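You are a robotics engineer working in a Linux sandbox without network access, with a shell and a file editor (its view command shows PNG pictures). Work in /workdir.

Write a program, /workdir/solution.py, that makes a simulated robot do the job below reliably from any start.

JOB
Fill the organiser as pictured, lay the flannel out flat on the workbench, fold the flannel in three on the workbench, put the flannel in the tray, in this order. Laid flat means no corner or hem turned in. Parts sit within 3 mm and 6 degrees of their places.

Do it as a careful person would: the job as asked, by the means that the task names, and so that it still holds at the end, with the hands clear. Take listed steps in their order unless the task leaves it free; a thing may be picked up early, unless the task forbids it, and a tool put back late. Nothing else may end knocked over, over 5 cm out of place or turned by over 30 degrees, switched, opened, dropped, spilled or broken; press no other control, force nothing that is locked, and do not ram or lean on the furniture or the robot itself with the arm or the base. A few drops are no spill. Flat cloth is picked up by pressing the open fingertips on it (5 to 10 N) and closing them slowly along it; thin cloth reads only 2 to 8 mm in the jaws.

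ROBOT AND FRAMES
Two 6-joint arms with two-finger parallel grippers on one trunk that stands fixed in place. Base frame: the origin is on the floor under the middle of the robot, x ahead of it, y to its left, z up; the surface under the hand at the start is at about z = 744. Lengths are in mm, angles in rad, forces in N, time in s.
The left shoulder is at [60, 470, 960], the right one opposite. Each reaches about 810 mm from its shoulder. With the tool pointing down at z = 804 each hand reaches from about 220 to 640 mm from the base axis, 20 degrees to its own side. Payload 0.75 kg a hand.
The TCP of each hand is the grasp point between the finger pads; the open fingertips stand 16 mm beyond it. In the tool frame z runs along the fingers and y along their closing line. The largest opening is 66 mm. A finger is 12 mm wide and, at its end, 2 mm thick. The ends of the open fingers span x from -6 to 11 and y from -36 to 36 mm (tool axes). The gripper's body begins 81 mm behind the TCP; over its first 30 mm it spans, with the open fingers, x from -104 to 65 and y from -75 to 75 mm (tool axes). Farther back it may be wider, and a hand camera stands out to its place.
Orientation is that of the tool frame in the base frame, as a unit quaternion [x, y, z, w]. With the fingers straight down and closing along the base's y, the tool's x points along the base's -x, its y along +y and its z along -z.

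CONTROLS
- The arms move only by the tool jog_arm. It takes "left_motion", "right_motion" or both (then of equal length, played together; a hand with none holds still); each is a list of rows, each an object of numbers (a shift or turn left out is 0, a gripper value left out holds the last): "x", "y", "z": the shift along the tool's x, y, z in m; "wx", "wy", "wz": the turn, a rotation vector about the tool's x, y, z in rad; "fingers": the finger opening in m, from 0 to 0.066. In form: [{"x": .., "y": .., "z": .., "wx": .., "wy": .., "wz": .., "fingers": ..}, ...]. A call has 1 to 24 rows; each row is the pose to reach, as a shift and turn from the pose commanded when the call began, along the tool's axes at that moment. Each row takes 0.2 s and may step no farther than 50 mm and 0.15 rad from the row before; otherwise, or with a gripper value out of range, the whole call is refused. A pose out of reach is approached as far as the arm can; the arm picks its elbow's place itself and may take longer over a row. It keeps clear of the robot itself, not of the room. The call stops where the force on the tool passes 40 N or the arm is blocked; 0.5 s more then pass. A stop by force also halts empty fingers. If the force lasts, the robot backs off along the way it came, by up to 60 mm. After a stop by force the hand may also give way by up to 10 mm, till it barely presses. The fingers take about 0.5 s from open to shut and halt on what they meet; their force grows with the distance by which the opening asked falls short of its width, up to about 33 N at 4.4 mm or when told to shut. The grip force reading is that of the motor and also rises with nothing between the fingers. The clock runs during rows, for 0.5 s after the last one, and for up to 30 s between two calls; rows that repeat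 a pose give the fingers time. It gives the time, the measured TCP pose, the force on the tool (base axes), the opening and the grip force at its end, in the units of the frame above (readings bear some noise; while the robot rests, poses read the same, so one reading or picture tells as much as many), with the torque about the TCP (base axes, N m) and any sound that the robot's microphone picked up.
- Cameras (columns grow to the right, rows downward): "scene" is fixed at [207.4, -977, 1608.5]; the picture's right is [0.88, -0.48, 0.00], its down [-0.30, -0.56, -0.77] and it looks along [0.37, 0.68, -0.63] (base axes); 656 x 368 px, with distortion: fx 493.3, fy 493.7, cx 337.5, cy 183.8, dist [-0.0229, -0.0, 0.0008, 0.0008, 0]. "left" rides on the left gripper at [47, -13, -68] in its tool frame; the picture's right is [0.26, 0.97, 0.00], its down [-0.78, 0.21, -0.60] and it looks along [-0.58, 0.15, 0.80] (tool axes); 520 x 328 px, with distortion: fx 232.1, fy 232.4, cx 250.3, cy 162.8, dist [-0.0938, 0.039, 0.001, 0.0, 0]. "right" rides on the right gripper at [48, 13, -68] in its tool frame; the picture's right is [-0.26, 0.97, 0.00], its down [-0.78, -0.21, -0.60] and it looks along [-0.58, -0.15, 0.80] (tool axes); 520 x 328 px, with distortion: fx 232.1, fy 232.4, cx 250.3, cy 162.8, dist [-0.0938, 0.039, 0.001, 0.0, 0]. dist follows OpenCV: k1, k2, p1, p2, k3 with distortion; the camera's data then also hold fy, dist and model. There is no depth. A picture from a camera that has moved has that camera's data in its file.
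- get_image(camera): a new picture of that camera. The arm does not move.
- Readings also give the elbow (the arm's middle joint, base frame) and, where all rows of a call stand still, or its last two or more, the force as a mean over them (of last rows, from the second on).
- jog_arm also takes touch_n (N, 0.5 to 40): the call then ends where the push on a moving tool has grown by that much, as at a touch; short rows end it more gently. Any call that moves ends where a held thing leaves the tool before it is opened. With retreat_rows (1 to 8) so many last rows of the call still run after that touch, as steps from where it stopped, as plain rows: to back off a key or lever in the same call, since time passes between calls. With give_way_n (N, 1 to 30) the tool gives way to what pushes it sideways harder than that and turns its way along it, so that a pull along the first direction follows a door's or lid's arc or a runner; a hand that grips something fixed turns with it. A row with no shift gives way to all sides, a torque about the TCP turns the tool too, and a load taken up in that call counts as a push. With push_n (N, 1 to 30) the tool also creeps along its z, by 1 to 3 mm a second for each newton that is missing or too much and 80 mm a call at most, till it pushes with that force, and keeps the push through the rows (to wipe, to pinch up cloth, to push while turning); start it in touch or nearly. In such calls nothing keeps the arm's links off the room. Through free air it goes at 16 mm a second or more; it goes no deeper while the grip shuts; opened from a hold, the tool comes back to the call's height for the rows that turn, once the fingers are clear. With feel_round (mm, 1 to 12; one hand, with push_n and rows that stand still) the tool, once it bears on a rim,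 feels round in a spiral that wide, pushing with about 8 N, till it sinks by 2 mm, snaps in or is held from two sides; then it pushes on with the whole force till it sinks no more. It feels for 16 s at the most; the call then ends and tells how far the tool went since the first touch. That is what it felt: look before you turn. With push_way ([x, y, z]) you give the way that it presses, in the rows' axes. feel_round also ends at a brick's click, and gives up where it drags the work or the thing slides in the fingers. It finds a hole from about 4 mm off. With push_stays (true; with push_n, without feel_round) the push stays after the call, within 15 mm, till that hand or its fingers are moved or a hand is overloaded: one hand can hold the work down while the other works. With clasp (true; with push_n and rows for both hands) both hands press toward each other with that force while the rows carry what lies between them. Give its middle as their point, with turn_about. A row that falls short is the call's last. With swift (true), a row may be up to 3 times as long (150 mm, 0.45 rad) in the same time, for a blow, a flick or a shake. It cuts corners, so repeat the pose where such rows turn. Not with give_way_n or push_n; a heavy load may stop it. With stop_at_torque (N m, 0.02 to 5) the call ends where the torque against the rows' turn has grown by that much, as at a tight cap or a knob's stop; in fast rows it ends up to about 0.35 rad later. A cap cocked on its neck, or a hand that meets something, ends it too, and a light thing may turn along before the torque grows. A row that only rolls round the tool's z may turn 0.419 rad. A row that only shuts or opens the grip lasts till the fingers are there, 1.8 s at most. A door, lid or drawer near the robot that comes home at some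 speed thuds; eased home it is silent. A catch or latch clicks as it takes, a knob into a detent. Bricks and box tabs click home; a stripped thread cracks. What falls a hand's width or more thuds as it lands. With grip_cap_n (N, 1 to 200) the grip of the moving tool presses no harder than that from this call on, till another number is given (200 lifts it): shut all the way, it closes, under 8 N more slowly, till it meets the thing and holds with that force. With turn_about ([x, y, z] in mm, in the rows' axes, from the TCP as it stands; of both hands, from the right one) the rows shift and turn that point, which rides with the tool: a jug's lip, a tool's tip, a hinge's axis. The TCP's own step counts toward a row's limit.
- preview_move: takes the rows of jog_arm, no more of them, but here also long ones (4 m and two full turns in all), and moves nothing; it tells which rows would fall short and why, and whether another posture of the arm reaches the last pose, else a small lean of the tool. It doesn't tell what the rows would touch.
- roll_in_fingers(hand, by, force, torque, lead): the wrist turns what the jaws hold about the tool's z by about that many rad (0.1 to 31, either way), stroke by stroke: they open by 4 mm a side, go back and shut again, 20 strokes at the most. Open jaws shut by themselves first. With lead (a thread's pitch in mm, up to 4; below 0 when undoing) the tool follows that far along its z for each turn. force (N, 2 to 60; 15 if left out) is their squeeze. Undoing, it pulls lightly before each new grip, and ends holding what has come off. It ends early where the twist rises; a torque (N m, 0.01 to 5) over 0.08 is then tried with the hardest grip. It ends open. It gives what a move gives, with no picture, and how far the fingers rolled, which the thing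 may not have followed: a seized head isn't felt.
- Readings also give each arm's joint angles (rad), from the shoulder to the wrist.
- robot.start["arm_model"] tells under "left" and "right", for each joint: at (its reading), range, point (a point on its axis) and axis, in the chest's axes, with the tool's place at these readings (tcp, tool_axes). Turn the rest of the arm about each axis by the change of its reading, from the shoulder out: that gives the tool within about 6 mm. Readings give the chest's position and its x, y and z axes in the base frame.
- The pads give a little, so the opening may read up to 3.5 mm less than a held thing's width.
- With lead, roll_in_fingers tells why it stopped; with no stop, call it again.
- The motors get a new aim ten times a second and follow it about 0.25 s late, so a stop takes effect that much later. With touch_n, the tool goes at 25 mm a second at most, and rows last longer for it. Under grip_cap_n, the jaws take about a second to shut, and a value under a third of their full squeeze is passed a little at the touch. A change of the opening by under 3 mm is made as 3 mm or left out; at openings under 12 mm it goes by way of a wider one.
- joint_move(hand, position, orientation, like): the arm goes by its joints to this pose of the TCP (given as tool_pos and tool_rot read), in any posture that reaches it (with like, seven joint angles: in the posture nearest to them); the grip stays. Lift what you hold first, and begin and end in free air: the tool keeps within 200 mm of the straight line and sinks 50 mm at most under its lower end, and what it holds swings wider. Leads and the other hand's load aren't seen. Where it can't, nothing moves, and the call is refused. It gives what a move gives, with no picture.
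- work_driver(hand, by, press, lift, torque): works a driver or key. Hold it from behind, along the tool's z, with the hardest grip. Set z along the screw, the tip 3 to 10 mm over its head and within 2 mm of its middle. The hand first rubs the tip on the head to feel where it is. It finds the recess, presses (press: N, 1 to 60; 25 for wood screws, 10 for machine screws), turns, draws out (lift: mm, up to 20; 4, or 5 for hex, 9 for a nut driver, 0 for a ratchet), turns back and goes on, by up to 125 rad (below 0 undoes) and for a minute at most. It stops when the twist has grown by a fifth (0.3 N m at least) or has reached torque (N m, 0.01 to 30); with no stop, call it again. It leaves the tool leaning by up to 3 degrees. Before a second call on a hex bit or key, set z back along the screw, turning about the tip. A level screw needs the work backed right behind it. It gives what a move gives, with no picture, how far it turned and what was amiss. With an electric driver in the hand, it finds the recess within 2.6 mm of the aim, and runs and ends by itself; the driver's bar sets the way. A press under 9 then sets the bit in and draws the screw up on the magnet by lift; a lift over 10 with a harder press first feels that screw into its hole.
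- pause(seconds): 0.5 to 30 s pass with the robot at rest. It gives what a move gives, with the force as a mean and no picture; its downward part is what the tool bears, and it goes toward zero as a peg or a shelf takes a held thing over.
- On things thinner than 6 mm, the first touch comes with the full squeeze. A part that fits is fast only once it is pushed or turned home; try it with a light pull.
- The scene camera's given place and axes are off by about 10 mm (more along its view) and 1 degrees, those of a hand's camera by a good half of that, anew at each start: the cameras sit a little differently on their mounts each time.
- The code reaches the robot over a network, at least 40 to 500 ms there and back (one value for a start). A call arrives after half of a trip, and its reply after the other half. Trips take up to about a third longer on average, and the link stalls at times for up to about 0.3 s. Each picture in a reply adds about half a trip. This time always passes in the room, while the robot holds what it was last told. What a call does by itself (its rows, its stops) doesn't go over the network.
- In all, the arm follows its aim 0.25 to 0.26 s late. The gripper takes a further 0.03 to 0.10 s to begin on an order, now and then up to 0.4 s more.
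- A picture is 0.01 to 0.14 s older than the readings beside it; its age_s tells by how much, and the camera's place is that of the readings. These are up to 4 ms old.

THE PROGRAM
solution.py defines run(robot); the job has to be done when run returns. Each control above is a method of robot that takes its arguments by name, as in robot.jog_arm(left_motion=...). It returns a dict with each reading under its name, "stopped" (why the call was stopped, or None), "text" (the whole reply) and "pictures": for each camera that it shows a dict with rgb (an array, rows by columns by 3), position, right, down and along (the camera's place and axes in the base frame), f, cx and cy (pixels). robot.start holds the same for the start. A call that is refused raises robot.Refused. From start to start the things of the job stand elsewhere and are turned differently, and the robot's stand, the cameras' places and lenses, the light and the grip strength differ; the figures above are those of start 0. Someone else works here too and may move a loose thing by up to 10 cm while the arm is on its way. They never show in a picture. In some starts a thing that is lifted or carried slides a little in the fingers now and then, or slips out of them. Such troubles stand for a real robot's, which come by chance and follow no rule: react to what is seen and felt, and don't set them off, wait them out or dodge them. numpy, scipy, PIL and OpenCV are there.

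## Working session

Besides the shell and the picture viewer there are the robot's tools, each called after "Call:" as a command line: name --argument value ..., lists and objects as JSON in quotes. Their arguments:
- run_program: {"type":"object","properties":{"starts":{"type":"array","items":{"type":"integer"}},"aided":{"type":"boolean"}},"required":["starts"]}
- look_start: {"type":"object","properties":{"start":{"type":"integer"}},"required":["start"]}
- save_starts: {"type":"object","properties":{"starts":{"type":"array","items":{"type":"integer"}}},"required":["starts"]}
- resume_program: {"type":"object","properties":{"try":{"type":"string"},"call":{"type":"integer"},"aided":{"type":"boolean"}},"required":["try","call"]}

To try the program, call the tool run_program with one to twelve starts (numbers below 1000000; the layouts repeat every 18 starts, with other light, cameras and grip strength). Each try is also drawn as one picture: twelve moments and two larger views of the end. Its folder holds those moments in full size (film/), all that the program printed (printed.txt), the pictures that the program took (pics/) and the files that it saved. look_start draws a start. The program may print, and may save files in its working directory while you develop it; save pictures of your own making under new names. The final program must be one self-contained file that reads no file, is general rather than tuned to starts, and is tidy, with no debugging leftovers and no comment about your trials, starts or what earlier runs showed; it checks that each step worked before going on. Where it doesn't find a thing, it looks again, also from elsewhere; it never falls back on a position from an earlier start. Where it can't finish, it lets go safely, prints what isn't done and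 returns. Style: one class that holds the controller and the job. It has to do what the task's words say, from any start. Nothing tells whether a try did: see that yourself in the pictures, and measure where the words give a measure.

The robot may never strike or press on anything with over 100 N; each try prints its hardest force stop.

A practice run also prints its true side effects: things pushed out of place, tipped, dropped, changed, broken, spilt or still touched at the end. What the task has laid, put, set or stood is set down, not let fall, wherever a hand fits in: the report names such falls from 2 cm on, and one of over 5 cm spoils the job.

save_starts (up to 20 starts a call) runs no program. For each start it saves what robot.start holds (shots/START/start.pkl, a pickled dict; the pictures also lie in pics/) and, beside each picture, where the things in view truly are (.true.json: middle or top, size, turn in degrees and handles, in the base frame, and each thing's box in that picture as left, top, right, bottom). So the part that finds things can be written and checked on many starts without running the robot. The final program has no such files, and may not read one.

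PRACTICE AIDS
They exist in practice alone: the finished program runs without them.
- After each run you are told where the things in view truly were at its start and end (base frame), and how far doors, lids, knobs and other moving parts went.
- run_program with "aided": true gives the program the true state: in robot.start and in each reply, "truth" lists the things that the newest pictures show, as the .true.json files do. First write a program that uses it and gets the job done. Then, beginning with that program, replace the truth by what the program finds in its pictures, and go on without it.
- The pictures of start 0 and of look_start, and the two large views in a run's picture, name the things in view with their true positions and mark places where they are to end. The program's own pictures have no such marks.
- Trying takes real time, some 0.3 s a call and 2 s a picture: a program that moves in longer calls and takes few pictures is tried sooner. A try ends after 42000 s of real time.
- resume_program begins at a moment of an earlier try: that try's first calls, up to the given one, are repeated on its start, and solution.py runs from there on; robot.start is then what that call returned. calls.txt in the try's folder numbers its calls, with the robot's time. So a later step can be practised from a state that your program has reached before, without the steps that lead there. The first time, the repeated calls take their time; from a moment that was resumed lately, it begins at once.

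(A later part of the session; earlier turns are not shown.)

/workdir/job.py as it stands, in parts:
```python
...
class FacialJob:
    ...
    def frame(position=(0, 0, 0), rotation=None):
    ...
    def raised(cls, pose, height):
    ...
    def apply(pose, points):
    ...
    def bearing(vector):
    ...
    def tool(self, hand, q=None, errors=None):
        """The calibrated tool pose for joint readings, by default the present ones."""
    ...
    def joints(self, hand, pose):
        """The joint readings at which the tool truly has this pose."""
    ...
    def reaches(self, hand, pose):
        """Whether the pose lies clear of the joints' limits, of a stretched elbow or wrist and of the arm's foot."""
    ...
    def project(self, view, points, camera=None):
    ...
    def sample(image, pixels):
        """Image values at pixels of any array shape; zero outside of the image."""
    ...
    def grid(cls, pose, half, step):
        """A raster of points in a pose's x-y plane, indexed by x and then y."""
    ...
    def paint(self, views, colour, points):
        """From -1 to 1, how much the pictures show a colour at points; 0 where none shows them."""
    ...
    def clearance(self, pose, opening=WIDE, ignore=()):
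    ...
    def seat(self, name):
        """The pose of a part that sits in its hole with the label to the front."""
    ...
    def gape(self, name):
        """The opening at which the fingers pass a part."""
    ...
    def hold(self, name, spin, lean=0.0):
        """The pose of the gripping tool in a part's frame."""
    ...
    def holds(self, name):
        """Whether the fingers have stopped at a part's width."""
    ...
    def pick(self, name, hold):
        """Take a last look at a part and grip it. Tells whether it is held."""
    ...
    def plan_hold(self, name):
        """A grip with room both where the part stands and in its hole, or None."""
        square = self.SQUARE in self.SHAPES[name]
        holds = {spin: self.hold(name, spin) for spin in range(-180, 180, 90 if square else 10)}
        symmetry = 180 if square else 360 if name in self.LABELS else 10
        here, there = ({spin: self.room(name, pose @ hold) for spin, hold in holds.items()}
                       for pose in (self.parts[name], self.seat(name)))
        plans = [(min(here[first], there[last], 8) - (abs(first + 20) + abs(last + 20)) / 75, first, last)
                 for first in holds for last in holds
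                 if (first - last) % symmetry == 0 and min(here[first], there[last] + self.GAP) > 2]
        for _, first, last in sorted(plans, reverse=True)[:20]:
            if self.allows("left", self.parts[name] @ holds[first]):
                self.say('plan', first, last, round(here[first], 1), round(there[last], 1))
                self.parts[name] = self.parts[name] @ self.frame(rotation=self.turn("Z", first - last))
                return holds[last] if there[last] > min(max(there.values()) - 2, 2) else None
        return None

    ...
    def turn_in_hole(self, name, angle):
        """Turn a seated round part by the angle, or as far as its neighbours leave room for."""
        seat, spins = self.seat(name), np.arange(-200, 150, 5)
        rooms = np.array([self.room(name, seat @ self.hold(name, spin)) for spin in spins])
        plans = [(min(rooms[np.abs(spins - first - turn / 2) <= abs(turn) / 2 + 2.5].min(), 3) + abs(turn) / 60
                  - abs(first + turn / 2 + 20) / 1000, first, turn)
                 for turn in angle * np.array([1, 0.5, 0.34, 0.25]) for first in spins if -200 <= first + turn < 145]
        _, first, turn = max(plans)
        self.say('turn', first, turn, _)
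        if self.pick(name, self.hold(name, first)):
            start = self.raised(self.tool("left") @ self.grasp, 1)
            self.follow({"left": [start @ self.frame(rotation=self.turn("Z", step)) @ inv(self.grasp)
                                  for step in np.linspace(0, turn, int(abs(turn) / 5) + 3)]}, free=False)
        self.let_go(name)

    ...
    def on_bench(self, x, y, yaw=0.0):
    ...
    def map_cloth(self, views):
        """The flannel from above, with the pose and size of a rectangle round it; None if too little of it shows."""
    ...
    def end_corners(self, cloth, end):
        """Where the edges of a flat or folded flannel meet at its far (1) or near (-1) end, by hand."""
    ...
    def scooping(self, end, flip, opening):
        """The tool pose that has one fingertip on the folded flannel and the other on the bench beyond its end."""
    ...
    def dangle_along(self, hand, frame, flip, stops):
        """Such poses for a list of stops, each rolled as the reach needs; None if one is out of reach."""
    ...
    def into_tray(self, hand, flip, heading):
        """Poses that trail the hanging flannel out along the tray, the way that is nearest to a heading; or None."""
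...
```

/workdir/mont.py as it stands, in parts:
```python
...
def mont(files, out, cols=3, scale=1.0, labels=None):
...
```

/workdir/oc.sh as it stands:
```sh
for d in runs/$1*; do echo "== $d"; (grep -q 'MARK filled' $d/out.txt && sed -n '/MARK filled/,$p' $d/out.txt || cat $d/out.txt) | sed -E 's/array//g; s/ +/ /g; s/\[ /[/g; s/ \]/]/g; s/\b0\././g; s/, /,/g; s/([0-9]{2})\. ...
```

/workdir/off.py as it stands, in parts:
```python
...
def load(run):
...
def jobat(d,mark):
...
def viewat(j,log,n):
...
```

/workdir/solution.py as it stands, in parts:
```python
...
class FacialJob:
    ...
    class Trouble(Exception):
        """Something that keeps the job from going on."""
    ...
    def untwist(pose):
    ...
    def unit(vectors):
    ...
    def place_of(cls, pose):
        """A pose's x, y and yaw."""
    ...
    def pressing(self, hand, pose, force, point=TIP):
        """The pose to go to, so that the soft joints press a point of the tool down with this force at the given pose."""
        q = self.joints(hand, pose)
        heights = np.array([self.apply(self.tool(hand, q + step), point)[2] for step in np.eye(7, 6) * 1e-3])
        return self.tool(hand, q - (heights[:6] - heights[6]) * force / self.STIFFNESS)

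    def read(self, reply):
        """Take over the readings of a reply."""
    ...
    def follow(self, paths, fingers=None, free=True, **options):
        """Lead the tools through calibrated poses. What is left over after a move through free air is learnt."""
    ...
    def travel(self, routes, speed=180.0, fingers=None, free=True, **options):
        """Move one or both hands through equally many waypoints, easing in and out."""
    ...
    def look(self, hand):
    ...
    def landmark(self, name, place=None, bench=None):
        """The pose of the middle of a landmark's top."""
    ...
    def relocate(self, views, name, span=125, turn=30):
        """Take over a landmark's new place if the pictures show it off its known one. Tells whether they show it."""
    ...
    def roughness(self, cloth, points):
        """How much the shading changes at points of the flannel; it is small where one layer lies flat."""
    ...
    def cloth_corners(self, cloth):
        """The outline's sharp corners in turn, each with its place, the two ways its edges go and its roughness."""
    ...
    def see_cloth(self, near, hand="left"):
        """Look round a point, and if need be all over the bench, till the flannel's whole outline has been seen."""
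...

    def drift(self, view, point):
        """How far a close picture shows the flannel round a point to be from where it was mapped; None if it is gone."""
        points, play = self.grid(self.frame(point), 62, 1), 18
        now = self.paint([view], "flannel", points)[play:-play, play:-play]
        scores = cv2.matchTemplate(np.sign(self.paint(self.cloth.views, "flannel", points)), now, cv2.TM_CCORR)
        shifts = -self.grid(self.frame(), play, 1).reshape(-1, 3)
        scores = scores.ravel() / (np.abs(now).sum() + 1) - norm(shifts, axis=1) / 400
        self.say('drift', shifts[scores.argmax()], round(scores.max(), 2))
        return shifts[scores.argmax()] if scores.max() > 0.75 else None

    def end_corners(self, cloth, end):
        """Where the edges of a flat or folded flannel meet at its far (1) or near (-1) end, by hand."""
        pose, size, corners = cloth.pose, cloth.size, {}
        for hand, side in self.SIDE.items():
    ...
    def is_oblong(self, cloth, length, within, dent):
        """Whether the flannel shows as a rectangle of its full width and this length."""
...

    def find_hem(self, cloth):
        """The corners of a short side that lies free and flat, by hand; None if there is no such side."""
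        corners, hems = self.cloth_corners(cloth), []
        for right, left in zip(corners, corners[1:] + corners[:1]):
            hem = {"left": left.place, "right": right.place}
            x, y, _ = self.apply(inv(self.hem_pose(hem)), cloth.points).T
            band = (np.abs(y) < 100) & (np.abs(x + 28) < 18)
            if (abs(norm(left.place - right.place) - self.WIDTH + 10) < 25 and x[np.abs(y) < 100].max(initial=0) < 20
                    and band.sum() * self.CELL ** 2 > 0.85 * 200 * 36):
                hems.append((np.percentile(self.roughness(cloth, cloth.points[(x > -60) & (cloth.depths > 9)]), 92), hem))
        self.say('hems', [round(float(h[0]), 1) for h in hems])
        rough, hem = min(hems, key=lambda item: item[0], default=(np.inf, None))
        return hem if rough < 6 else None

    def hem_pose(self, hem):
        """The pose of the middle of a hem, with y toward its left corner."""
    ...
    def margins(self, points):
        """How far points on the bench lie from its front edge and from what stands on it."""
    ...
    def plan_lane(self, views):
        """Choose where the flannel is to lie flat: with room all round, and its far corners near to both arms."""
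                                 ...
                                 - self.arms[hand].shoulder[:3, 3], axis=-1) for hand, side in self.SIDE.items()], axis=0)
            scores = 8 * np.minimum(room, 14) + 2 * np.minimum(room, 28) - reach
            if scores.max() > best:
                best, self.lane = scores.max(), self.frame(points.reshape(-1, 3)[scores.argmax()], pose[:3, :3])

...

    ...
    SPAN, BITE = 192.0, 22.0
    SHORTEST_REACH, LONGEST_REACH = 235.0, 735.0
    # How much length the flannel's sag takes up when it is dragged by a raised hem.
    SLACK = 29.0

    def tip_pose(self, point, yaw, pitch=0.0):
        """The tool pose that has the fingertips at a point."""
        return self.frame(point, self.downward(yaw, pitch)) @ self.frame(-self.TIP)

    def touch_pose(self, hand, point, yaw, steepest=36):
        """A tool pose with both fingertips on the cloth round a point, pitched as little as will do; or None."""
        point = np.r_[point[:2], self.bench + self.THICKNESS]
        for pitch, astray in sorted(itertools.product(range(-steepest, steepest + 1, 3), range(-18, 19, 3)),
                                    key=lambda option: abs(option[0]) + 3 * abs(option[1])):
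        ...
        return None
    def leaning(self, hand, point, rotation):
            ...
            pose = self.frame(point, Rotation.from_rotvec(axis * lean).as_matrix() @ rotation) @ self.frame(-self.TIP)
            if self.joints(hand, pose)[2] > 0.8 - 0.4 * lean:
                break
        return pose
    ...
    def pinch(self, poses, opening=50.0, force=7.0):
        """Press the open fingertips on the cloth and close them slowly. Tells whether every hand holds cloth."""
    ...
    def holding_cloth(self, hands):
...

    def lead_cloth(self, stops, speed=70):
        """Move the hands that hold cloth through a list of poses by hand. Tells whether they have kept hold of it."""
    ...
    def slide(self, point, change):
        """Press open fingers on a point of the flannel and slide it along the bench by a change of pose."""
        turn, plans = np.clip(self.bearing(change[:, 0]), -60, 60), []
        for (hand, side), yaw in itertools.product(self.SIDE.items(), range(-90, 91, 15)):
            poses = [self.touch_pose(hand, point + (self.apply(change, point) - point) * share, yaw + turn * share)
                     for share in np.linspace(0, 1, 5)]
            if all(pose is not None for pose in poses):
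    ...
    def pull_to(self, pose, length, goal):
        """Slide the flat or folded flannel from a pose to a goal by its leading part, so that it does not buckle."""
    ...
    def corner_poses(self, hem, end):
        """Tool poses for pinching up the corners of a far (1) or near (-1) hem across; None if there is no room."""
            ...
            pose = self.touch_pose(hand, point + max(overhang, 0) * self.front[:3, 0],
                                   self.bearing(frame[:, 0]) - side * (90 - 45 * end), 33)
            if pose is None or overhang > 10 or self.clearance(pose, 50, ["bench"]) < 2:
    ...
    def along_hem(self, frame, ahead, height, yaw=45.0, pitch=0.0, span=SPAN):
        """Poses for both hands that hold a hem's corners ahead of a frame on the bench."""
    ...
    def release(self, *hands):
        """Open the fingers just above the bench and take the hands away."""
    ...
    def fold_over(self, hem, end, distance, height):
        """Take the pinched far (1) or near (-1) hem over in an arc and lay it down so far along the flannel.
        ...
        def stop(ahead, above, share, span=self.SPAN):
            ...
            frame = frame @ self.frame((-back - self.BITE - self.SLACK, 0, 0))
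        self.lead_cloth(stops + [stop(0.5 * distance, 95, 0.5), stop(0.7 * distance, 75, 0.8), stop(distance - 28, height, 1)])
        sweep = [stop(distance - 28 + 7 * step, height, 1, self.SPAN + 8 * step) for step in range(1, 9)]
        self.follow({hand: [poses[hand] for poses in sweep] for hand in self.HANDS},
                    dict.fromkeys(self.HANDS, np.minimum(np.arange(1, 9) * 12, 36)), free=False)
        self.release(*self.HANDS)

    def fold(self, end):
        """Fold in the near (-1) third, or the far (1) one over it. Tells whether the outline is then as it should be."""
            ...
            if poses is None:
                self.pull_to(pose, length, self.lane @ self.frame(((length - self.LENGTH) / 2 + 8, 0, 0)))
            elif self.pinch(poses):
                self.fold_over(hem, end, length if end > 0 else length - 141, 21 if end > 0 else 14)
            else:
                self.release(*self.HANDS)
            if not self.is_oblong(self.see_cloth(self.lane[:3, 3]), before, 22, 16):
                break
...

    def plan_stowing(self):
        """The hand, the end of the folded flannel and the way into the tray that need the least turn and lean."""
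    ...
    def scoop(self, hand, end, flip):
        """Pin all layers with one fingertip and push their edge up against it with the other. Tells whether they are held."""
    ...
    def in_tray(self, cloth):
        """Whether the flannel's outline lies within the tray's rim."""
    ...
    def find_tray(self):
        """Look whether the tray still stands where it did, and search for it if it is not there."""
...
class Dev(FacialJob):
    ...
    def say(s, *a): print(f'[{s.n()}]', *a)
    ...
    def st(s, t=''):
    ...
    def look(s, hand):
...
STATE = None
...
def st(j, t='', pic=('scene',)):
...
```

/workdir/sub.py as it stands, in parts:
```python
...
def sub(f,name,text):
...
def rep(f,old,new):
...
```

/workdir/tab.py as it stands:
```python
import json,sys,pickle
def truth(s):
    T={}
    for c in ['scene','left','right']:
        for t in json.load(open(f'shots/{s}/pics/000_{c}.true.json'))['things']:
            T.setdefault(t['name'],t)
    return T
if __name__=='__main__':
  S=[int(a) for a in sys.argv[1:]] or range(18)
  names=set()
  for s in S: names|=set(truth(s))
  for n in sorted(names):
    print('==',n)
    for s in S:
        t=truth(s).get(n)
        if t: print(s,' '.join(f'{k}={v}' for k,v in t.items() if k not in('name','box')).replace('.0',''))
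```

```bash
cd /workdir && python3 - <<'E'
from sub import *
sub('60','room','''
    def room(self, name, tool, lift=70):
        """The least clearance of the open hand on its way down to a part; below zero if the arm cannot go there."""
        poses = [tool @ self.frame((0, 0, -back)) for back in (0, 25, 60)]
        if not all(self.reaches("left", pose) for pose in poses + [self.raised(tool, lift)]):
            return -100
        return min(self.clearance(pose, self.gape(name), [name]) for pose in poses[:2])

    def seat_lean(self, name):
        """How far the hand has to lean to bring a part over its hole without stretching the arm."""
        over = self.raised(self.seat(name), 100)
        return next((lean for lean in (0, -10) if self.joints("left", over @ self.hold(name, 0, lean))[2] > 0.52), -20)
''')
rep('60','''        holds = {spin: self.hold(name, spin) for spin in range(-180, 180, 90 if square else 10)}''',
'''        holds = {spin: self.hold(name, spin, self.seat_lean(name)) for spin in range(-180, 180, 90 if square else 10)}''')
rep('60','''({spin: self.room(name, pose @ hold) for spin, hold in holds.items()}
                       for pose in (self.parts[name], self.seat(name)))''','''({spin: self.room(name, pose @ hold, lift) for spin, hold in holds.items()}
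                       for pose, lift in [(self.parts[name], 70), (self.seat(name), 100)])''')
rep('60','''        seat, spins = self.seat(name), np.arange(-200, 150, 5)
        rooms = np.array([self.room(name, seat @ self.hold(name, spin)) for spin in spins])''','''        seat, lean, spins = self.seat(name), self.seat_lean(name), np.arange(-200, 150, 5)
        rooms = np.array([self.room(name, seat @ self.hold(name, spin, lean)) for spin in spins])''')
rep('60','if self.pick(name, self.hold(name, first)):','if self.pick(name, self.hold(name, first, lean)):')
E
python3 build.py - && cat > t26.py <<'E'
from off import *
d=load('036_start44')
j=jobat(d,'surveyed'); j.say=print
for name in j.HOLES:
    s=j.seat(name); lean=j.seat_lean(name); print(name,lean,[round(j.room(name,s@j.hold(name,sp,lean),100)) for sp in range(-180,180,30)]); j.parts[name]=s
d=load('036_start36'); log=d['log']
j=jobat(d,'fold2'); j.say=print
j.cloth=j.map_cloth([viewat(j,log,n) for n in d['keep'][-1][2]])
import itertools
far, near = (j.end_corners(j.cloth, way) for way in (1, -1)); print(far,near,j.places['tray'])
for hand,(corner,side),flip in itertools.product(j.HANDS,j.SIDE.items(),(1,-1)):
    end = j.on_bench(*(far[corner] + near[corner])[:2] / 2, j.bearing(side * j.cloth.pose[:, 1])); g=j.scooping(end,flip,50)
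    print(hand,corner,flip,j.reaches(hand,g),j.joints(hand,g)*100,round(j.clearance(g,50,['bench'])),[j.dangle_along(hand,end,flip,[s]) is not None for s in [(-26, 60, 15), (-30, 160, 0), (-40, 258, 0)]],[j.into_tray(hand,flip,h) is not None for h in (0,180)])
E
python3 t26.py
```

```text
cleanser 0 [-100, 24, 24, 24, 24, 24, 24, 24, 24, 24, 24, 24]
toner -10 [-100, -100, -100, 21, 14, 1, 8, 9, 21, -100, -100, -100]
serum -10 [-100, -100, -100, -100, 12, 2, 11, 10, -100, -100, -100, -100]
clay pot 0 [-100, 10, -3, -6, -8, 9, 10, 9, -8, -6, -3, 10]
cup 0 [1, 3, -3, -3, -6, 3, 1, 1, -6, -3, -3, 1]
eye balm 0 [8, 8, 3, 7, 2, 8, 8, 6, 2, 7, 3, 6]
{'left': array([443. , 123.8, 738.1]), 'right': array([ 453.4, -135.1,  738.1])} {'left': array([309.8, 116.4, 738.1]), 'right': array([ 319.6, -138.7,  738.1])} [ 492.9 -306.9  -24.5]
left left 1 True [-80.6  66.2 165.5 -21.   70.6 239.1] 30 [True, True, True] [False, False]
left left -1 True [-79.7  67.1 163.5 -21.   71.7 -74.3] 30 [True, True, True] [False, False]
left right 1 False [-109.4  138.2   18.7    5.8  174.3 -117.3] -4 [True, True, True] [False, False]
left right -1 False [-110.2  138.2   18.7    5.7  174.4  196.1] -1 [True, True, True] [False, False]
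right left 1 False [ 111.   138.9   19.1  -14.3  176.2 -213.1] 30 [True, True, True] [True, True]
right left -1 False [110.3 138.9  19.1 -14.4 176.1 100.3] 30 [True, True, True] [True, True]
right right 1 True [ 75.5  66.9 165.3  15.4  75.4  51.3] -4 [True, True, True] [True, True]
right right -1 True [  76.4   65.8  167.5   15.6   74.1 -262.2] -1 [True, True, True] [True, True]
```

```bash
cd /workdir && python3 t19.py && bash oc.sh 036_start41 | cut -c1-330 && bash oc.sh 036_start52 | cut -c1-330 | head -12
```

```text
== runs/036_start41
~MARK filled
[223] cloth 2 .4 [486 195 21] [226 245] [[-27,-123,3],[-5,-55,3],[102,122,11],[108,-121,4]] .41 59
[223] lane [462 177 -2.] front [249 304 -1.5]; MARK lane; hems [6.0,2.9]
[223] slide left [487 176 730] [-120 -15 .] -23; drift [3. 3. -.] .78; pressed 5.9; pressed .6; slid 66 66.0
[238] cloth 3 .44 [386 181 3.8] [235 245] [[-24,-116,3],[-2,-37,2],[100,124,3],[113,-122,4]] .44 55; MARK spread0; oblong [-233 -162 -4. -89] 6; hems [3.8,2.7]
[238] slide left [381 156 730] [-14 4.6 .] -9; drift [-. -. -.] .92; pressed 2.2; pressed -.0; slid 66 66.0
[253] cloth 3 .45 [378 186 -1.4] [234 244] [[-26,-116,3],[-6,-36,2],[101,124,3],[113,-122,4]] .45 53; MARK spread1; oblong [-229 -162 -3. -86] 9; hems [3.9,2.5]; drift [-. -. -.] 1.0; drift [-1. -2. -.] .99; pressed -.8 5.2; pressed -.3 -.1; pinched 3.8 5.4; led 3.6 5.0; led 3.6 5.0; led 3.6 5.0; led 3.6 5.0; led 3.6 5.0
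 [call 266] REACH (row 10: joint 2 at its end (1 is at the shoulder); short by 5.0 mm and .0 rad; led 3.6 4.8
 [call 268] REACH (row 1: joint 2 at its end (1 is at the shoulder); short by 7.0 mm and .0 rad; led 3.6 4.8
 [call 270] REACH (row 1: joint 2 at its end (1 is at the shoulder); short by 8.0 mm and .0 rad; led 3.6 4.8
[282] cloth 3 .84 [402 181 -2.3] [339 249] [[-165,-123,-64],[-188,121,-46],[164,117,3],[161,-114,12]] .86 15; MARK spread2
[282] slide left [504 174 730] [88 -4.7 .] 1; drift [-. -. -.] 1.0; pressed -.4; pressed -.0; slid 65 66.0
[297] cloth 3 1.01 [451 172 -2.1] [398 247] [[-200,-124,3],[-197,120,8],[190,124,3],[191,-117,12]] 1.0 15; MARK spread3; oblong [3. 3. -1. 1.] 8; MARK flat; drift [-1. -. -.] .86; drift [-6. -1. -.] .98; pressed 2.4 3.4; pressed -.3 .8; pinched 2.8 4.4; led 2.8 2.4; led 2.8 2.4; led 2.8 2.4; led 2.8 2.4; led 2.8 2.4
[322] cloth 3 .72 [437 169 -1.8] [282 250] [[-22,-115,11],[-25,113,15],[135,123,3],[130,-117,12]] .73 24; oblong [-110 -116 1. 3.] 8; oblong [12 6. 1. 3.] 8
[322] fold1 True; MARK fold1
[322] slide left [365 200 730] [-23 10 .] 0; drift [-. -. -.] 1.0; pressed 1.9; pressed .6; slid 65 65.6
[337] cloth 3 .72 [421 181 -2.] [280 250] [[-21,-118,11],[-28,114,15],[135,120,3],[131,-120,12]] .72 24; oblong [11 8. -. 3.] 9
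[337] slide left [347 163 730] [-7.3 -1.7 .] 0; drift [-. -. -.] 1.0; pressed 2.3; pressed .3; slid 65 65.6
[352] cloth 3 .71 [419 181 -2.2] [279 248] [[-21,-117,11],[-28,114,15],[135,121,3],[132,-119,12]] .73 24; oblong [10 8. -1. 2.] 8
[352] slide left [344 155 730] [-5.4 -2.2 .] 0; drift [-. -. -.] 1.0; pressed 1.9; pressed .6; slid 65 65.6
[367] cloth 3 .71 [420 181 -1.7] [279 250] [[-22,-118,11],[-28,114,15],[135,119,3],[130,-120,12]] .73 24; oblong [10 6. -2. 3.] 7
[367] slide left [346 155 730] [-6.8 -2. .] 0; drift [-. -. -.] 1.0; pressed 1.9; pressed -.0; slid 65 65.6
[382] cloth 3 .71 [419 180 -1.8] [279 250] [[-22,-117,11],[-28,114,15],[135,120,3],[130,-119,12]] .73 24; oblong [11 8. -2. 3.] 7; oblong [143 140 -2. 3.] 7
[382] fold2 False; MARK fold2
Traceback (most recent call last):
 File "solution.py",line 1895,in run
 try: main(job)
 ~~~~^^^^^
 File "solution.py",line 1923,in main
 else: j.run()
 ~~~~~^^
 File "solution.py",line 1838,in run
 self.flannel()
 ~~~~~~~~~~~~^^
 File "solution.py",line 1847,in flannel
 self.say('stowed',self.stow())
 ~~~~~~~~~^^
 File "solution.py",line 1802,in stow
 raise self.Trouble("the flannel cannot be carried to the tray")
<run_path>.FacialJob.Trouble: the flannel cannot be carried to the tray

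== runs/036_start52
~MARK filled
[328] cloth 3 .4 [472 102 23] [227 245] [[-28,-122,3],[-6,-54,2],[103,122,11],[107,-121,4]] .41 57
[328] lane [431 17 2.] front [231 305 .]; MARK lane; hems [3.2]
[328] slide left [473 83 735] [-136 -89 .] -22; drift [3. 3. -.] .85; pressed 9.3; pressed 2.1; slid 65 66.0
[343] cloth 3 .47 [362 21 10] [241 245] [[-28,-118,3],[-7,-36,2],[104,125,3],[114,-122,4]] .47 54; MARK spread0; oblong [-226 -158 -3. -78] 9; hems [3.6,2.0]; drift [-1. -. -.] .99; drift [-3. -. -.] .99; pressed -.5 .6; pressed .1 -.1; pinched 3.8 4.3; led 3.1 4.3; led 3.1 4.3; led 3.0 4.3; led 3.0 4.3; led 3.0 4.3; led 3.0 4.2
[367] cloth 3 1.01 [434 10 1.9] [400 248] [[-196,-126,3],[-195,121,8],[194,121,4],[190,-109,10]] .97 15; MARK spread1
[367] slide left [393 65 735] [-4.9 8.4 .] -1; drift [-. -. -.] 1.0; pressed .8; pressed -.4; slid 66 66.0
[382] cloth 3 1.02 [434 13 1.8] [400 252] [[-195,-127,3],[-198,118,8],[194,119,4],[189,-111,10]] .99 13; MARK spread2
[382] slide left [387 66 735] [-4.7 6.6 .] -1; drift [-. -. -.] 1.0; pressed .4; pressed .4; slid 66 66.0
[397] cloth 3 1.02 [433 13 1.3] [398 253] [[-194,-129,3],[-198,117,8],[194,120,3],[190,-111,10]] 1.0 11; MARK spread3; hems [2.0,2.1]
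[397] slide left [514 3. 735] [-177 -9. .] 3; drift [-. -. -.] 1.0; pressed 2.1; pressed -.2; slid 66 66.0
```

View /workdir/tmp/a.png

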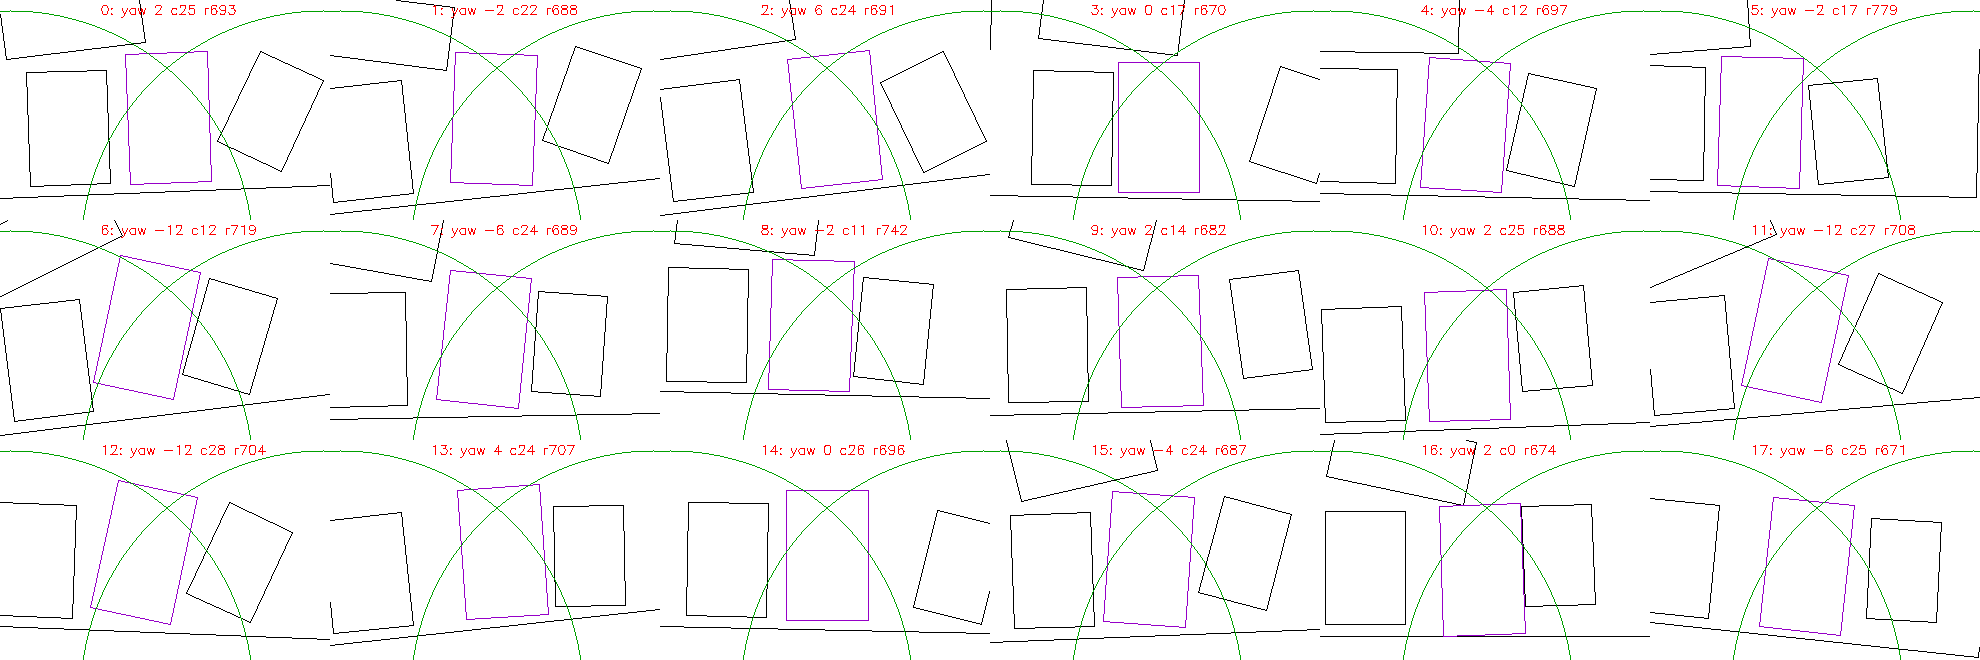

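```bash
cd /workdir && grep -n "drift" runs/036_start36/out.txt runs/036_start41/out.txt | awk '$NF<0.93' ; grep -n "def hue" -A24 src/50_parts.py; sed -n 1,32p src/50_parts.py; cat cw.py | head -20
```

```text
runs/036_start36/out.txt:102:[288] drift [11. 14. -0.] 0.86
runs/036_start36/out.txt:125:[331] drift [-0.  1. -0.] 0.74
runs/036_start36/out.txt:128:[345] drift [-0. -0. -0.] 0.84
runs/036_start41/out.txt:91:[225] drift [ 3.  3. -0.] 0.78
runs/036_start41/out.txt:100:[240] drift [-0. -0. -0.] 0.92
runs/036_start41/out.txt:135:[300] drift [-1. -0. -0.] 0.86
29:    def hue(self, view, colour):
30-        """From -1 to 1, how much each pixel has a colour; a mirror has none."""
31-        if colour == "mirror":
32-            return np.zeros_like(view.grey)
33-        if colour not in view.hues:
34-            ranges = self.COLOURS[colour]
35-            middle = sum(ranges[0]) / 2
36-            angle = middle + self.wrap(np.degrees(np.arctan2(view.blue, view.red)) - middle)
37-            margins = [np.minimum(channel - low, high - channel) / min((high - low) / 4, 8)
38-                       for channel, (low, high) in zip((angle, np.hypot(view.red, view.blue), view.grey), ranges)]
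39-            view.hues[colour] = np.clip(np.min(margins, axis=0), -1, 1)
40-        return view.hues[colour]
41-
42-    def around(self, colour, angles, heights, radii):
43-        """Points round a section of a part, and the level directions in which they face."""
44-        angles, heights, radii = np.broadcast_arrays(np.radians(angles), heights, radii)
45-        rim = facing = np.stack([np.cos(angles), np.sin(angles), 0 * angles], -1)
46-        if colour == self.SQUARE:
47-            rim = rim / norm(rim, 24, axis=-1, keepdims=True)
48-            facing = self.unit(rim ** 23)
49-        return rim * radii[..., None] + heights[..., None] * [0, 0, 1], facing
50-
51-    def skin(self, name):
52-        """Patches of points all over a part, as (colour, weight, points, normals)."""
53-        patches, sections = [], list(self.SHAPES[name].items())

    # ------------------------------------------------------------------ seeing the parts

    # Each part as a stack of coloured sections, each a list of rings (height, radius), from the foot up.
    SHAPES = {
        "cleanser": {"white": [(0, 17.8), (1.5, 19), (66, 19), (70, 15)], "lilac": [(70, 11.5), (87, 11.5), (88, 10.5)]},
        "toner": {"pink": [(0, 16), (1, 17), (65, 17), (66, 16)], "gold": [(66, 10.5), (83, 10.5), (84, 9.5)]},
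        "serum": {"amber": [(0, 12.5), (1.5, 13.5), (45, 13.5), (48, 11)], "gold": [(48, 9), (60, 9)],
                  "black": [(60, 5.8), (76, 5.8), (78, 4)]},
        "clay pot": {"green": [(0, 24), (1.5, 25), (33, 25)], "white": [(33, 25.5), (45, 25.5), (46, 24.5)]},
        "cup": {"teal": [(0, 21), (41, 25.6), (42, 25.2)]},
        "eye balm": {"blue": [(0, 15.5), (1.5, 16.5), (31, 16.5)], "mirror": [(31, 17), (41, 17), (42, 16)]},
    }
    SQUARE = "pink"
    ANY_WAY = (5, 5, 5, 0.2, 0.2, 0.2)
    # The range of each colour in the angle of its tint, the strength of its tint, and grey.
    COLOURS = {"white": ((-400, 400), (-8, 7), (95, 300)), "black": ((-400, 400), (-30, 45), (-50, 80)),
               "lilac": ((46, 78), (16, 54), (60, 300)), "pink": ((2, 40), (11, 90), (62, 300)),
               "gold": ((-90, -25), (26, 150), (30, 300)), "amber": ((-48, 22), (6, 150), (8, 105)),
               "green": ((-160, -112), (18, 160), (25, 300)), "teal": ((160, 194), (36, 400), (5, 300)),
               "blue": ((96, 140), (22, 300), (15, 300)), "flannel": ((44, 82), (34, 140), (22, 300)),
               "bench": ((-84, -50), (10.5, 26), (100, 235)), "paper": ((-400, 400), (-10, 10.5), (140, 300))}
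    # Labels and their print as boxes: lower and upper edge, half of the angle spanned, and how much lighter they are.
    LABELS = {"cleanser": [(24.5, 65, 72, 0.07), (53.3, 54.7, 72, -0.2), (57, 61, 43, -0.18), (47, 51.5, 23, -0.3),
                           (40.5, 45, 55, -0.3), (31, 37, 50, -0.07), (26, 30, 20, -0.15)],
              "toner": [(20.5, 59.5, 40, 0.3), (20.5, 59.5, 181, 0.3), (20.5, 59.5, 140, -0.3)],
              "serum": [(15.5, 44.5, 73, 1.0)], "clay pot": [(10.5, 31, 70, 1.0)], "eye balm": [(10, 28.5, 70, 1.0)]}

    def hue(self, view, colour):
        """From -1 to 1, how much each pixel has a colour; a mirror has none."""
        if colour == "mirror":
            return np.zeros_like(view.grey)
"""cw.py run first last cams cols: crops round the flannel"""
from off import *
import glob
a=sys.argv; ims=[];lab=[]; run=sorted(glob.glob('runs/'+a[1]+'*'))[-1][5:]; L=load(run)['log']
for n,r in enumerate(L):
    for c,p in r.get('pictures',{}).items():
        if int(a[2])<=n<=int(a[3]) and c[0] in a[4]:
            im=p['rgb']; t=FacialJob.tint(im.astype(np.float32)); m=cv2.morphologyEx(((t[...,1]>28)&(t[...,0]>8)).astype(np.uint8),cv2.MORPH_OPEN,np.ones((5,5)))
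            cs=cv2.findContours(m,0,1)[0]; x,y,w,h=cv2.boundingRect(max(cs,key=cv2.contourArea)) if cs else (0,0,520,328); s=int(max(w,h,70)*1.4)
            ims.append(cv2.resize(cv2.getRectSubPix(np.ascontiguousarray(im[...,::-1]),(s,s),(x+w/2,y+h/2)),(260,260),interpolation=cv2.INTER_CUBIC)); lab.append(f'{n}{c[0]}')
mont(ims[:18],'tmp/a.png',6,1,lab)
```

```bash
cd /workdir && cat > t28.py <<'E'
from off import *
ims=[]
for run,mark,n in [('036_start36','lane',288),('036_start36','flat',331),('036_start41','flat',300)]:
    d=load(run); log=d['log']; j=jobat(d,mark); j.say=print
    k=[k for k in d['keep'] if k[0]<n][-1]; V=[viewat(j,log,m) for m in k[2]]; v=viewat(j,log,n)
    p=j.apply(j.tool(v.hand),j.TIP); p[2]=j.bench+3; P=j.grid(j.frame(p),62,1)[::-1,::-1]
    for im in [j.sample(v.rgb,j.project(v,P))[...,::-1],j.sample(V[0].rgb,j.project(V[0],P))[...,::-1],np.dstack([j.paint([v],'flannel',P),j.paint(V,'flannel',P),0*P[...,0]])*127+128]:
        ims.append(cv2.resize(im.clip(0,255).astype(np.uint8),None,fx=1.5,fy=1.5))
mont(ims,'tmp/a.png',9,1)
E
python3 t28.py
```

```text
(no output)
```

View /workdir/tmp/a.png

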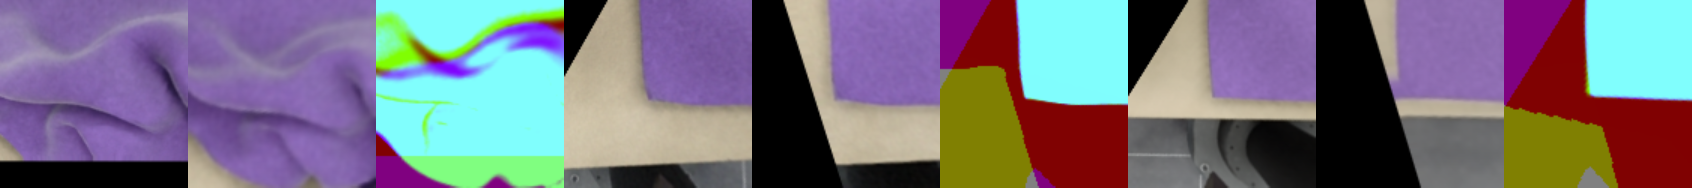

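```bash
cd /workdir && grep -n "drift\|cloth" runs/036_start36/out.txt | tail -9 | cut -c1-170; cat > t28.py <<'E'
from off import *
ims=[]
run=sys.argv[1]; d=load(run); log=d['log']; j=jobat(d,sys.argv[2]); j.say=print
for n in map(int,sys.argv[3:]):
    v=viewat(j,log,n)
    p=j.apply(j.tool(v.hand),j.TIP); p[2]=j.bench+3; c=j.project(v,p)
    ims.append(cv2.resize(cv2.getRectSubPix(v.rgb[...,::-1].clip(0,255).astype(np.uint8),(130,130),tuple(c)),None,fx=2,fy=2,interpolation=cv2.INTER_CUBIC))
mont(ims,'tmp/a.png',6,1)
E
python3 t28.py 036_start36 flat $(grep drift runs/036_start36/out.txt | tail -4 | sed -E 's/^\[([0-9]+).*/\1/')
```

```text
121:[328] cloth 3 0.99 [476.8 -12.1   1.9] [399. 247.] [[-197, -124, 3], [-185, 121, 13], [195, 122, 3], [193, -108, 9]] 0.99 14
125:[331] drift [-0.  1. -0.] 0.74
126:[342] cloth 3 0.99 [476.4 -12.6   1.5] [398. 248.] [[-195, -125, 3], [-185, 120, 13], [195, 124, 3], [194, -106, 9]] 0.99 14
128:[345] drift [-0. -0. -0.] 0.84
129:[346] drift [-2. -1. -0.] 0.99
139:[372] cloth 4 0.71 [445.2 -15.6   0.7] [280. 254.] [[-22, -116, 12], [-12, 102, 11], [138, 127, 3], [134, -113, 9]] 0.71 23
144:[374] drift [ 1.  1. -0.] 0.99
145:[375] drift [-0.  1. -0.] 0.99
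155:[400] cloth 3 0.36 [382.   -9.8   2.3] [138. 261.] [[49, -122, 11], [45, 108, 21], [-61, 122, 25], [-63, -100, 16]] 0.36 33
```

View /workdir/tmp/a.png

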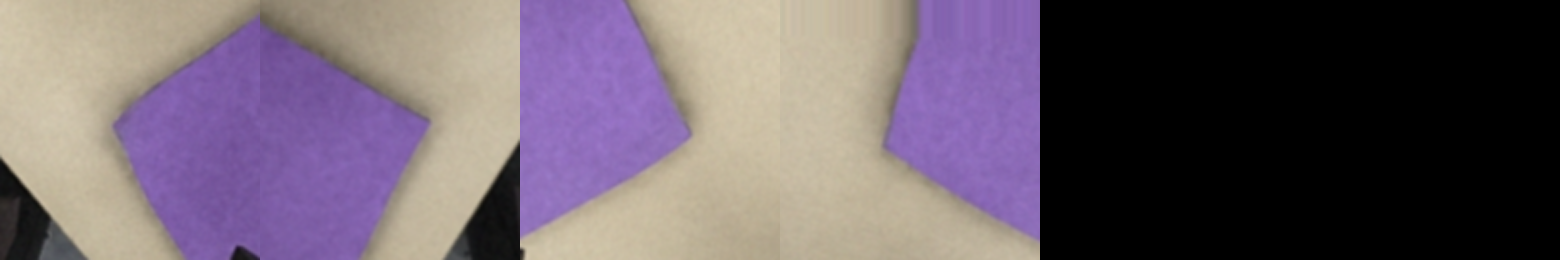

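```bash
cd /workdir && python3 - <<'E'
from sub import *
sub('70','drift','''
    def drift(self, view, point):
        """How far a close picture shows the flannel round a point to be from where it was mapped; None if it is gone."""
        points, play = self.grid(self.frame(point), 62, 1), 18
        before, now = (cv2.morphologyEx(self.paint(views, "flannel", points), cv2.MORPH_CLOSE, np.ones((21, 21)))
                       for views in (self.cloth.views, [view]))
        now = now[play:-play, play:-play]
        scores = cv2.matchTemplate(np.sign(before - 1e-3), now, cv2.TM_CCORR)
        shifts = -self.grid(self.frame(), play, 1).reshape(-1, 3)
        scores = scores.ravel() / (np.abs(now).sum() + 1) - norm(shifts, axis=1) / 400
        self.say('drift', shifts[scores.argmax()], round(scores.max(), 2))
        return shifts[scores.argmax()] if scores.max() > 0.75 else None
''')
rep('70','''            scores = 8 * np.minimum(room, 14) + 2 * np.minimum(room, 28) - reach
''','''            beside = self.margins(points + pose[:3, :3] @ (-100, -self.WIDTH / 2, 0))
            scores = 8 * np.minimum(room, 14) + 2 * np.minimum(room, 28) + 1.5 * np.minimum(beside, 42) - reach
''')
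sub('70','find_hem','''
    def find_hems(self, cloth):
        """The short sides that lie free, the flattest first: their corners by hand, and whether far (1) or near (-1)."""
        corners, hems = self.cloth_corners(cloth), []
        for right, left in zip(corners, corners[1:] + corners[:1]):
            pose = self.hem_pose({"left": left.place, "right": right.place})
            x, y, _ = self.apply(inv(pose), cloth.points).T
            band = (np.abs(y) < 100) & (np.abs(x + 28) < 18)
            if (abs(norm(left.place - right.place) - self.WIDTH + 10) < 25 and x[np.abs(y) < 100].max(initial=0) < 20
                    and band.sum() * self.CELL ** 2 > 0.85 * 200 * 36):
                rough = np.percentile(self.roughness(cloth, cloth.points[(x > -60) & (cloth.depths > 9)]), 92)
                end = 1 if pose[0, 0] > 0 else -1
                hems.append((rough, dict(zip(self.HANDS[::end], (left.place, right.place))), end))
        self.say('hems', [round(float(h[0] * h[2]), 1) for h in hems])
        return [(hem, end) for rough, hem, end in sorted(hems, key=lambda item: item[0]) if rough < 6]
''')
rep('80','SHORTEST_REACH, LONGEST_REACH = 235.0, 735.0','SHORTEST_REACH = 230.0')
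rep('80','''            if self.joints(hand, pose)[2] > 0.8 - 0.4 * lean:
''','''            q = self.joints(hand, pose)
            if q[2] > 0.8 - 0.4 * lean and q[1] < self.arms[hand].limits[1, 1] - 0.07:
''')
rep('80','def touch_pose(self, hand, point, yaw, steepest=36):','def touch_pose(self, hand, point, yaw):')
rep('80','range(-steepest, steepest + 1, 3)','range(-39, 40, 3)')
rep('80','side * (90 - 45 * end), 33)','side * (90 - 45 * end))')
sub('80','lead_cloth','''
    def lead_cloth(self, stops, speed=70, turning_back=1):
        """Move the hands that hold cloth through a list of poses by hand. Tells whether all have kept hold of it.

        If one loses it within the first few stops they go back; later on the other one lays it down by going on.
        """
        start = {hand: self.raised(self.tool(hand), 8) for hand in stops[0]}
        for count, poses in enumerate(stops):
            for _ in range(3):
                if not self.travel({hand: [pose] for hand, pose in poses.items()}, speed, free=False):
                    break
            self.st('led')
            if count < turning_back and not self.holding_cloth(poses):
                self.travel({hand: [stop[hand] for stop in stops[:count][::-1] + [start]] for hand in poses}, speed, free=False)
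                return False
        return self.holding_cloth(start)
''')
sub('80','lay_out','''
    def lay_out(self, hem, end):
        """Hang the flannel up by its pinched far (1) or near (-1) hem and trail it out along the lane."""
        for short in range(0, 120, 4):
            far = self.lane @ self.frame((self.LENGTH / 2 - self.BITE - short, 0, 0))
            if all(self.reaches(hand, pose) and self.clearance(pose, 40) > 3 for hand, pose in self.along_hem(far, 0, 15).items()):
                break
        stops = [self.along_hem(self.hem_pose(hem), -end * ahead, height, 90 - 45 * end) for ahead, height in [(25, 50), (70, 220)]]
        if end < 0:
            stops.append(self.along_hem(self.hem_pose(hem), 90, 330, 90, -24))
        stops += [self.along_hem(far, max(ahead, self.SHORTEST_REACH - far[0, 3]), height)
                  for ahead, height in [(-390, 420), (-350, 340), (-160, 165), (0, 15)]]
        self.lead_cloth(stops, 110)
''')
sub('80','spread','''
    def hang_up(self, hems):
        """Lay the flannel out by a free hem, or first slide it to where both hands can take that hem."""
        for hem, end in hems[:1 + (self.cloth.share > 0.9)]:
            poses = self.corner_poses(hem, end)
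            if poses:
                if self.pinch(poses):
                    self.lay_out(hem, end)
                self.release(*self.HANDS)
                return
        hem, end = hems[0]
        pose = self.hem_pose(hem)
        depth = np.abs(self.apply(inv(pose), self.cloth.outline)[:, 0]).max()
        ahead = np.clip(depth - self.LENGTH / 2 - 15, 20, 100) if end > 0 else 20 - self.LENGTH / 2
        self.slide(self.apply(pose, (-end * depth / 2, -20, 0)), self.lane @ self.frame((ahead, 0, 0)) @ inv(pose))

    def spread(self):
        """Lay the flannel out flat in the lane."""
        for _ in range(7):
            cloth = self.cloth
            pose = self.hem_pose(self.end_corners(cloth, 1)) @ self.frame((-self.LENGTH / 2 - 3, 0, 0))
            astray = norm(self.untwist(inv(self.lane) @ pose) * [1, 1, 0, 0, 0, 200]) > 10
            margin = self.margins(cloth.outline).min()
            self.say('margin', round(margin), astray)
            if self.is_oblong(cloth, self.LENGTH + 3, 14, 11) and (margin > -3 or not astray):
                return
            if cloth.share > 0.75 and margin < 3 and astray:
                self.pull_to(pose, self.LENGTH, self.lane)
            else:
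                hems = self.find_hems(cloth)
                if not hems:
                    raise self.Trouble("no hem")
                self.hang_up(hems)
            self.see_cloth(self.lane[:3, 3])
            self.mark(f'spread{_}')
        raise self.Trouble("the flannel would not lie flat")
''')
rep('80','''        turn, plans = np.clip(self.bearing(change[:, 0]), -60, 60), []
''','''        turn, shift, plans = np.clip(self.bearing(change[:, 0]), -60, 60), self.apply(change, point) - point, []
        shift += self.GIVE * self.unit(shift)
''')
rep('80','''            poses = [self.touch_pose(hand, point + (self.apply(change, point) - point) * share, yaw + turn * share)
                     for share in np.linspace(0, 1, 5)]''','''            poses = [self.touch_pose(hand, point + shift * share, yaw + turn * share) for share in np.linspace(0, 1, 5)]''')
rep('80','for (hand, side), yaw in itertools.product(self.SIDE.items(), range(-90, 91, 15)):','for hand, yaw in itertools.product(self.HANDS, range(-90, 91, 15)):')
rep('80','    SLACK = 29.0\n','    SLACK = 29.0\n    # How far the soft joints let a sliding hand fall behind.\n    GIVE = 5.0\n')
rep('80','''        self.lead_cloth(stops + [stop(0.5 * distance, 95, 0.5), stop(0.7 * distance, 75, 0.8), stop(distance - 28, height, 1)])
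        sweep = [stop(distance - 28 + 7 * step, height, 1, self.SPAN + 8 * step) for step in range(1, 9)]
        self.follow({hand: [poses[hand] for poses in sweep] for hand in self.HANDS},
                    dict.fromkeys(self.HANDS, np.minimum(np.arange(1, 9) * 12, 36)), free=False)
        self.release(*self.HANDS)
''','''        stops += [stop(0.5 * distance, 95, 0.5), stop(0.7 * distance, 75, 0.8), stop(distance - 28, height, 1)]
        if self.lead_cloth(stops, turning_back=2 if end < 0 else 4):
            sweep = [stop(distance - 28 + 7 * step, height, 1, self.SPAN + 8 * step) for step in range(1, 9)]
            self.follow({hand: [poses[hand] for poses in sweep] for hand in self.HANDS},
                        dict.fromkeys(self.HANDS, np.minimum(np.arange(1, 9) * 12, 36)), free=False)
''')
rep('80','''                self.pull_to(pose, length, self.lane @ self.frame(((length - self.LENGTH) / 2 + 8, 0, 0)))
            elif self.pinch(poses):
                self.fold_over(hem, end, length if end > 0 else length - 141, 21 if end > 0 else 14)
            else:
                self.release(*self.HANDS)
''','''                ahead = length / 2 + 12 - self.apply(inv(self.front), self.lane[:3, 3])[0]
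                self.pull_to(pose, length, self.lane @ self.frame((ahead, 0, 0)))
            else:
                if self.pinch(poses):
                    self.fold_over(hem, end, length if end > 0 else length - 141, 21 if end > 0 else 14)
                self.release(*self.HANDS)
''')
sub('85','plan_stowing','''
    def plan_stowing(self, shift):
        """The hand, end and way into the tray that need the least turn and lean, were the flannel shifted; or None."""
        far, near = (self.end_corners(self.cloth, way) for way in (1, -1))
        plans = []
        for hand, (corner, side), flip, heading in itertools.product(self.HANDS, self.SIDE.items(), (1, -1), (0, 180)):
            end = self.on_bench(*((far[corner] + near[corner]) / 2 + shift)[:2], self.bearing(side * self.cloth.pose[:, 1]))
            grip = self.scooping(end, flip, 50)
            if self.reaches(hand, grip) and self.clearance(grip, 50, ["bench"]) > 10 * shift.any():
                lift = self.dangle_along(hand, end, flip, [(-26, 60, 15), (-30, 160, 0), (-40, 258, 0)])
                lay = self.into_tray(hand, flip, heading)
                if lift and lay:
                    turn = self.joints(hand, lay[0])[5] - self.joints(hand, lift[-1])[5]
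                    plans.append((abs(turn) / 10 + sum(pose[2, 2] for pose in lift + lay), hand, end, flip, heading, lift))
        return min(plans, key=lambda plan: plan[0])[1:] if plans else None
''')
sub('85','stow','''
    def carry_over(self, hand, end, flip, heading, lift):
        """Hang the folded flannel up by one end and lay it along the tray."""
        self.say('stow', hand, self.place_of(end), flip, heading)
        lay = self.into_tray(hand, flip, heading)
        if self.scoop(hand, end, flip) and self.lead_cloth([{hand: pose} for pose in lift + lay[:1]]):
            self.relocate([self.look(hand)], "tray")
            self.lead_cloth([{hand: pose} for pose in self.into_tray(hand, flip, heading) or lay], turning_back=0)
        self.release(hand)

    def bring_to_tray(self):
        """Carry the folded flannel to the tray, or first slide it to where a hand can take one of its ends."""
        shifts = self.grid(self.frame(rotation=self.cloth.pose[:3, :3]), 130, 12).reshape(-1, 3)
        for shift in sorted(shifts, key=lambda shift: norm(shift * [2, 1, 0])):
            fits = not shift.any() or self.margins(self.cloth.outline + shift).min() > -3
            plan = fits and self.plan_stowing(shift)
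            if plan and shift.any():
                return self.pull_to(self.cloth.pose, self.FOLDED, self.frame(shift) @ self.cloth.pose)
            if plan:
                return self.carry_over(*plan)
        raise self.Trouble("the flannel cannot be carried to the tray")

    def stow(self):
        """Put the folded flannel in the tray. Tells whether it lies there, still folded."""
        for _ in range(6):
            tray, pose = self.landmark("tray"), self.cloth.pose
            if norm((tray - pose)[:2, 3]) < 90:
                self.pull_to(pose, self.FOLDED, self.frame((tray - pose)[:3, 3] * [1, 1, 0]) @ pose)
            else:
                self.find_tray()
                self.bring_to_tray()
            cloth = self.see_cloth((self.landmark("tray") + pose)[:3, 3] / 2, "right")
            if not self.is_oblong(cloth, self.FOLDED, 26, 18):
                return False
            if self.in_tray(cloth):
                return True
        return False
''')
E
grep -n "out of" runs/036_start41/calls.txt | head -3; python3 build.py e16.py 036_start36 fold2; cat > e16.py <<'E'

def main(j):
    if STATE:
        j.see_cloth(j.lane[:3,3])
        if FROM<1: j.spread(); j.mark('flat')
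        if FROM<2: j.say('fold1',j.fold(-1)); j.mark('fold1')
        if FROM<3: j.say('fold2',j.fold(1)); j.mark('fold2')
        j.say('stowed',j.stow())
    else: j.run()
E
python3 - <<'E'
s=open('/workdir/build.py').read()
s=s.replace("s+=f'\\nSTATE=","s+=f\"\\nFROM={dict(flat=1,fold1=2,fold2=3).get(sys.argv[3],0)}\"; s+=f'\\nSTATE=")
open('/workdir/build.py','w').write(s)
E
python3 build.py e16.py 036_start36 fold2; tail -c 300 solution.py | head -c 50; grep -c "^FROM=3" solution.py
```

```text
resume at call 400
resume at call 400
qkx7jR7+wdiffP6+IdjlDno+fp9d8tzB3btu/StlvWrl3C3q1n1
```

```bash
cd /workdir && grep -n "FROM" solution.py | cut -c1-80; tail -3 runs/036_start36/calls.txt | cut -c1-100
```

```text
1968:        if FROM<1: j.spread(); j.mark('flat')
1969:        if FROM<2: j.say('fold1',j.fold(-1)); j.mark('fold1')
1970:        if FROM<3: j.say('fold2',j.fold(1)); j.mark('fold2')
1974:FROM=3
402 739.3 s get_image
403 742.7 s jog_arm
404 742.9 s get_image
```

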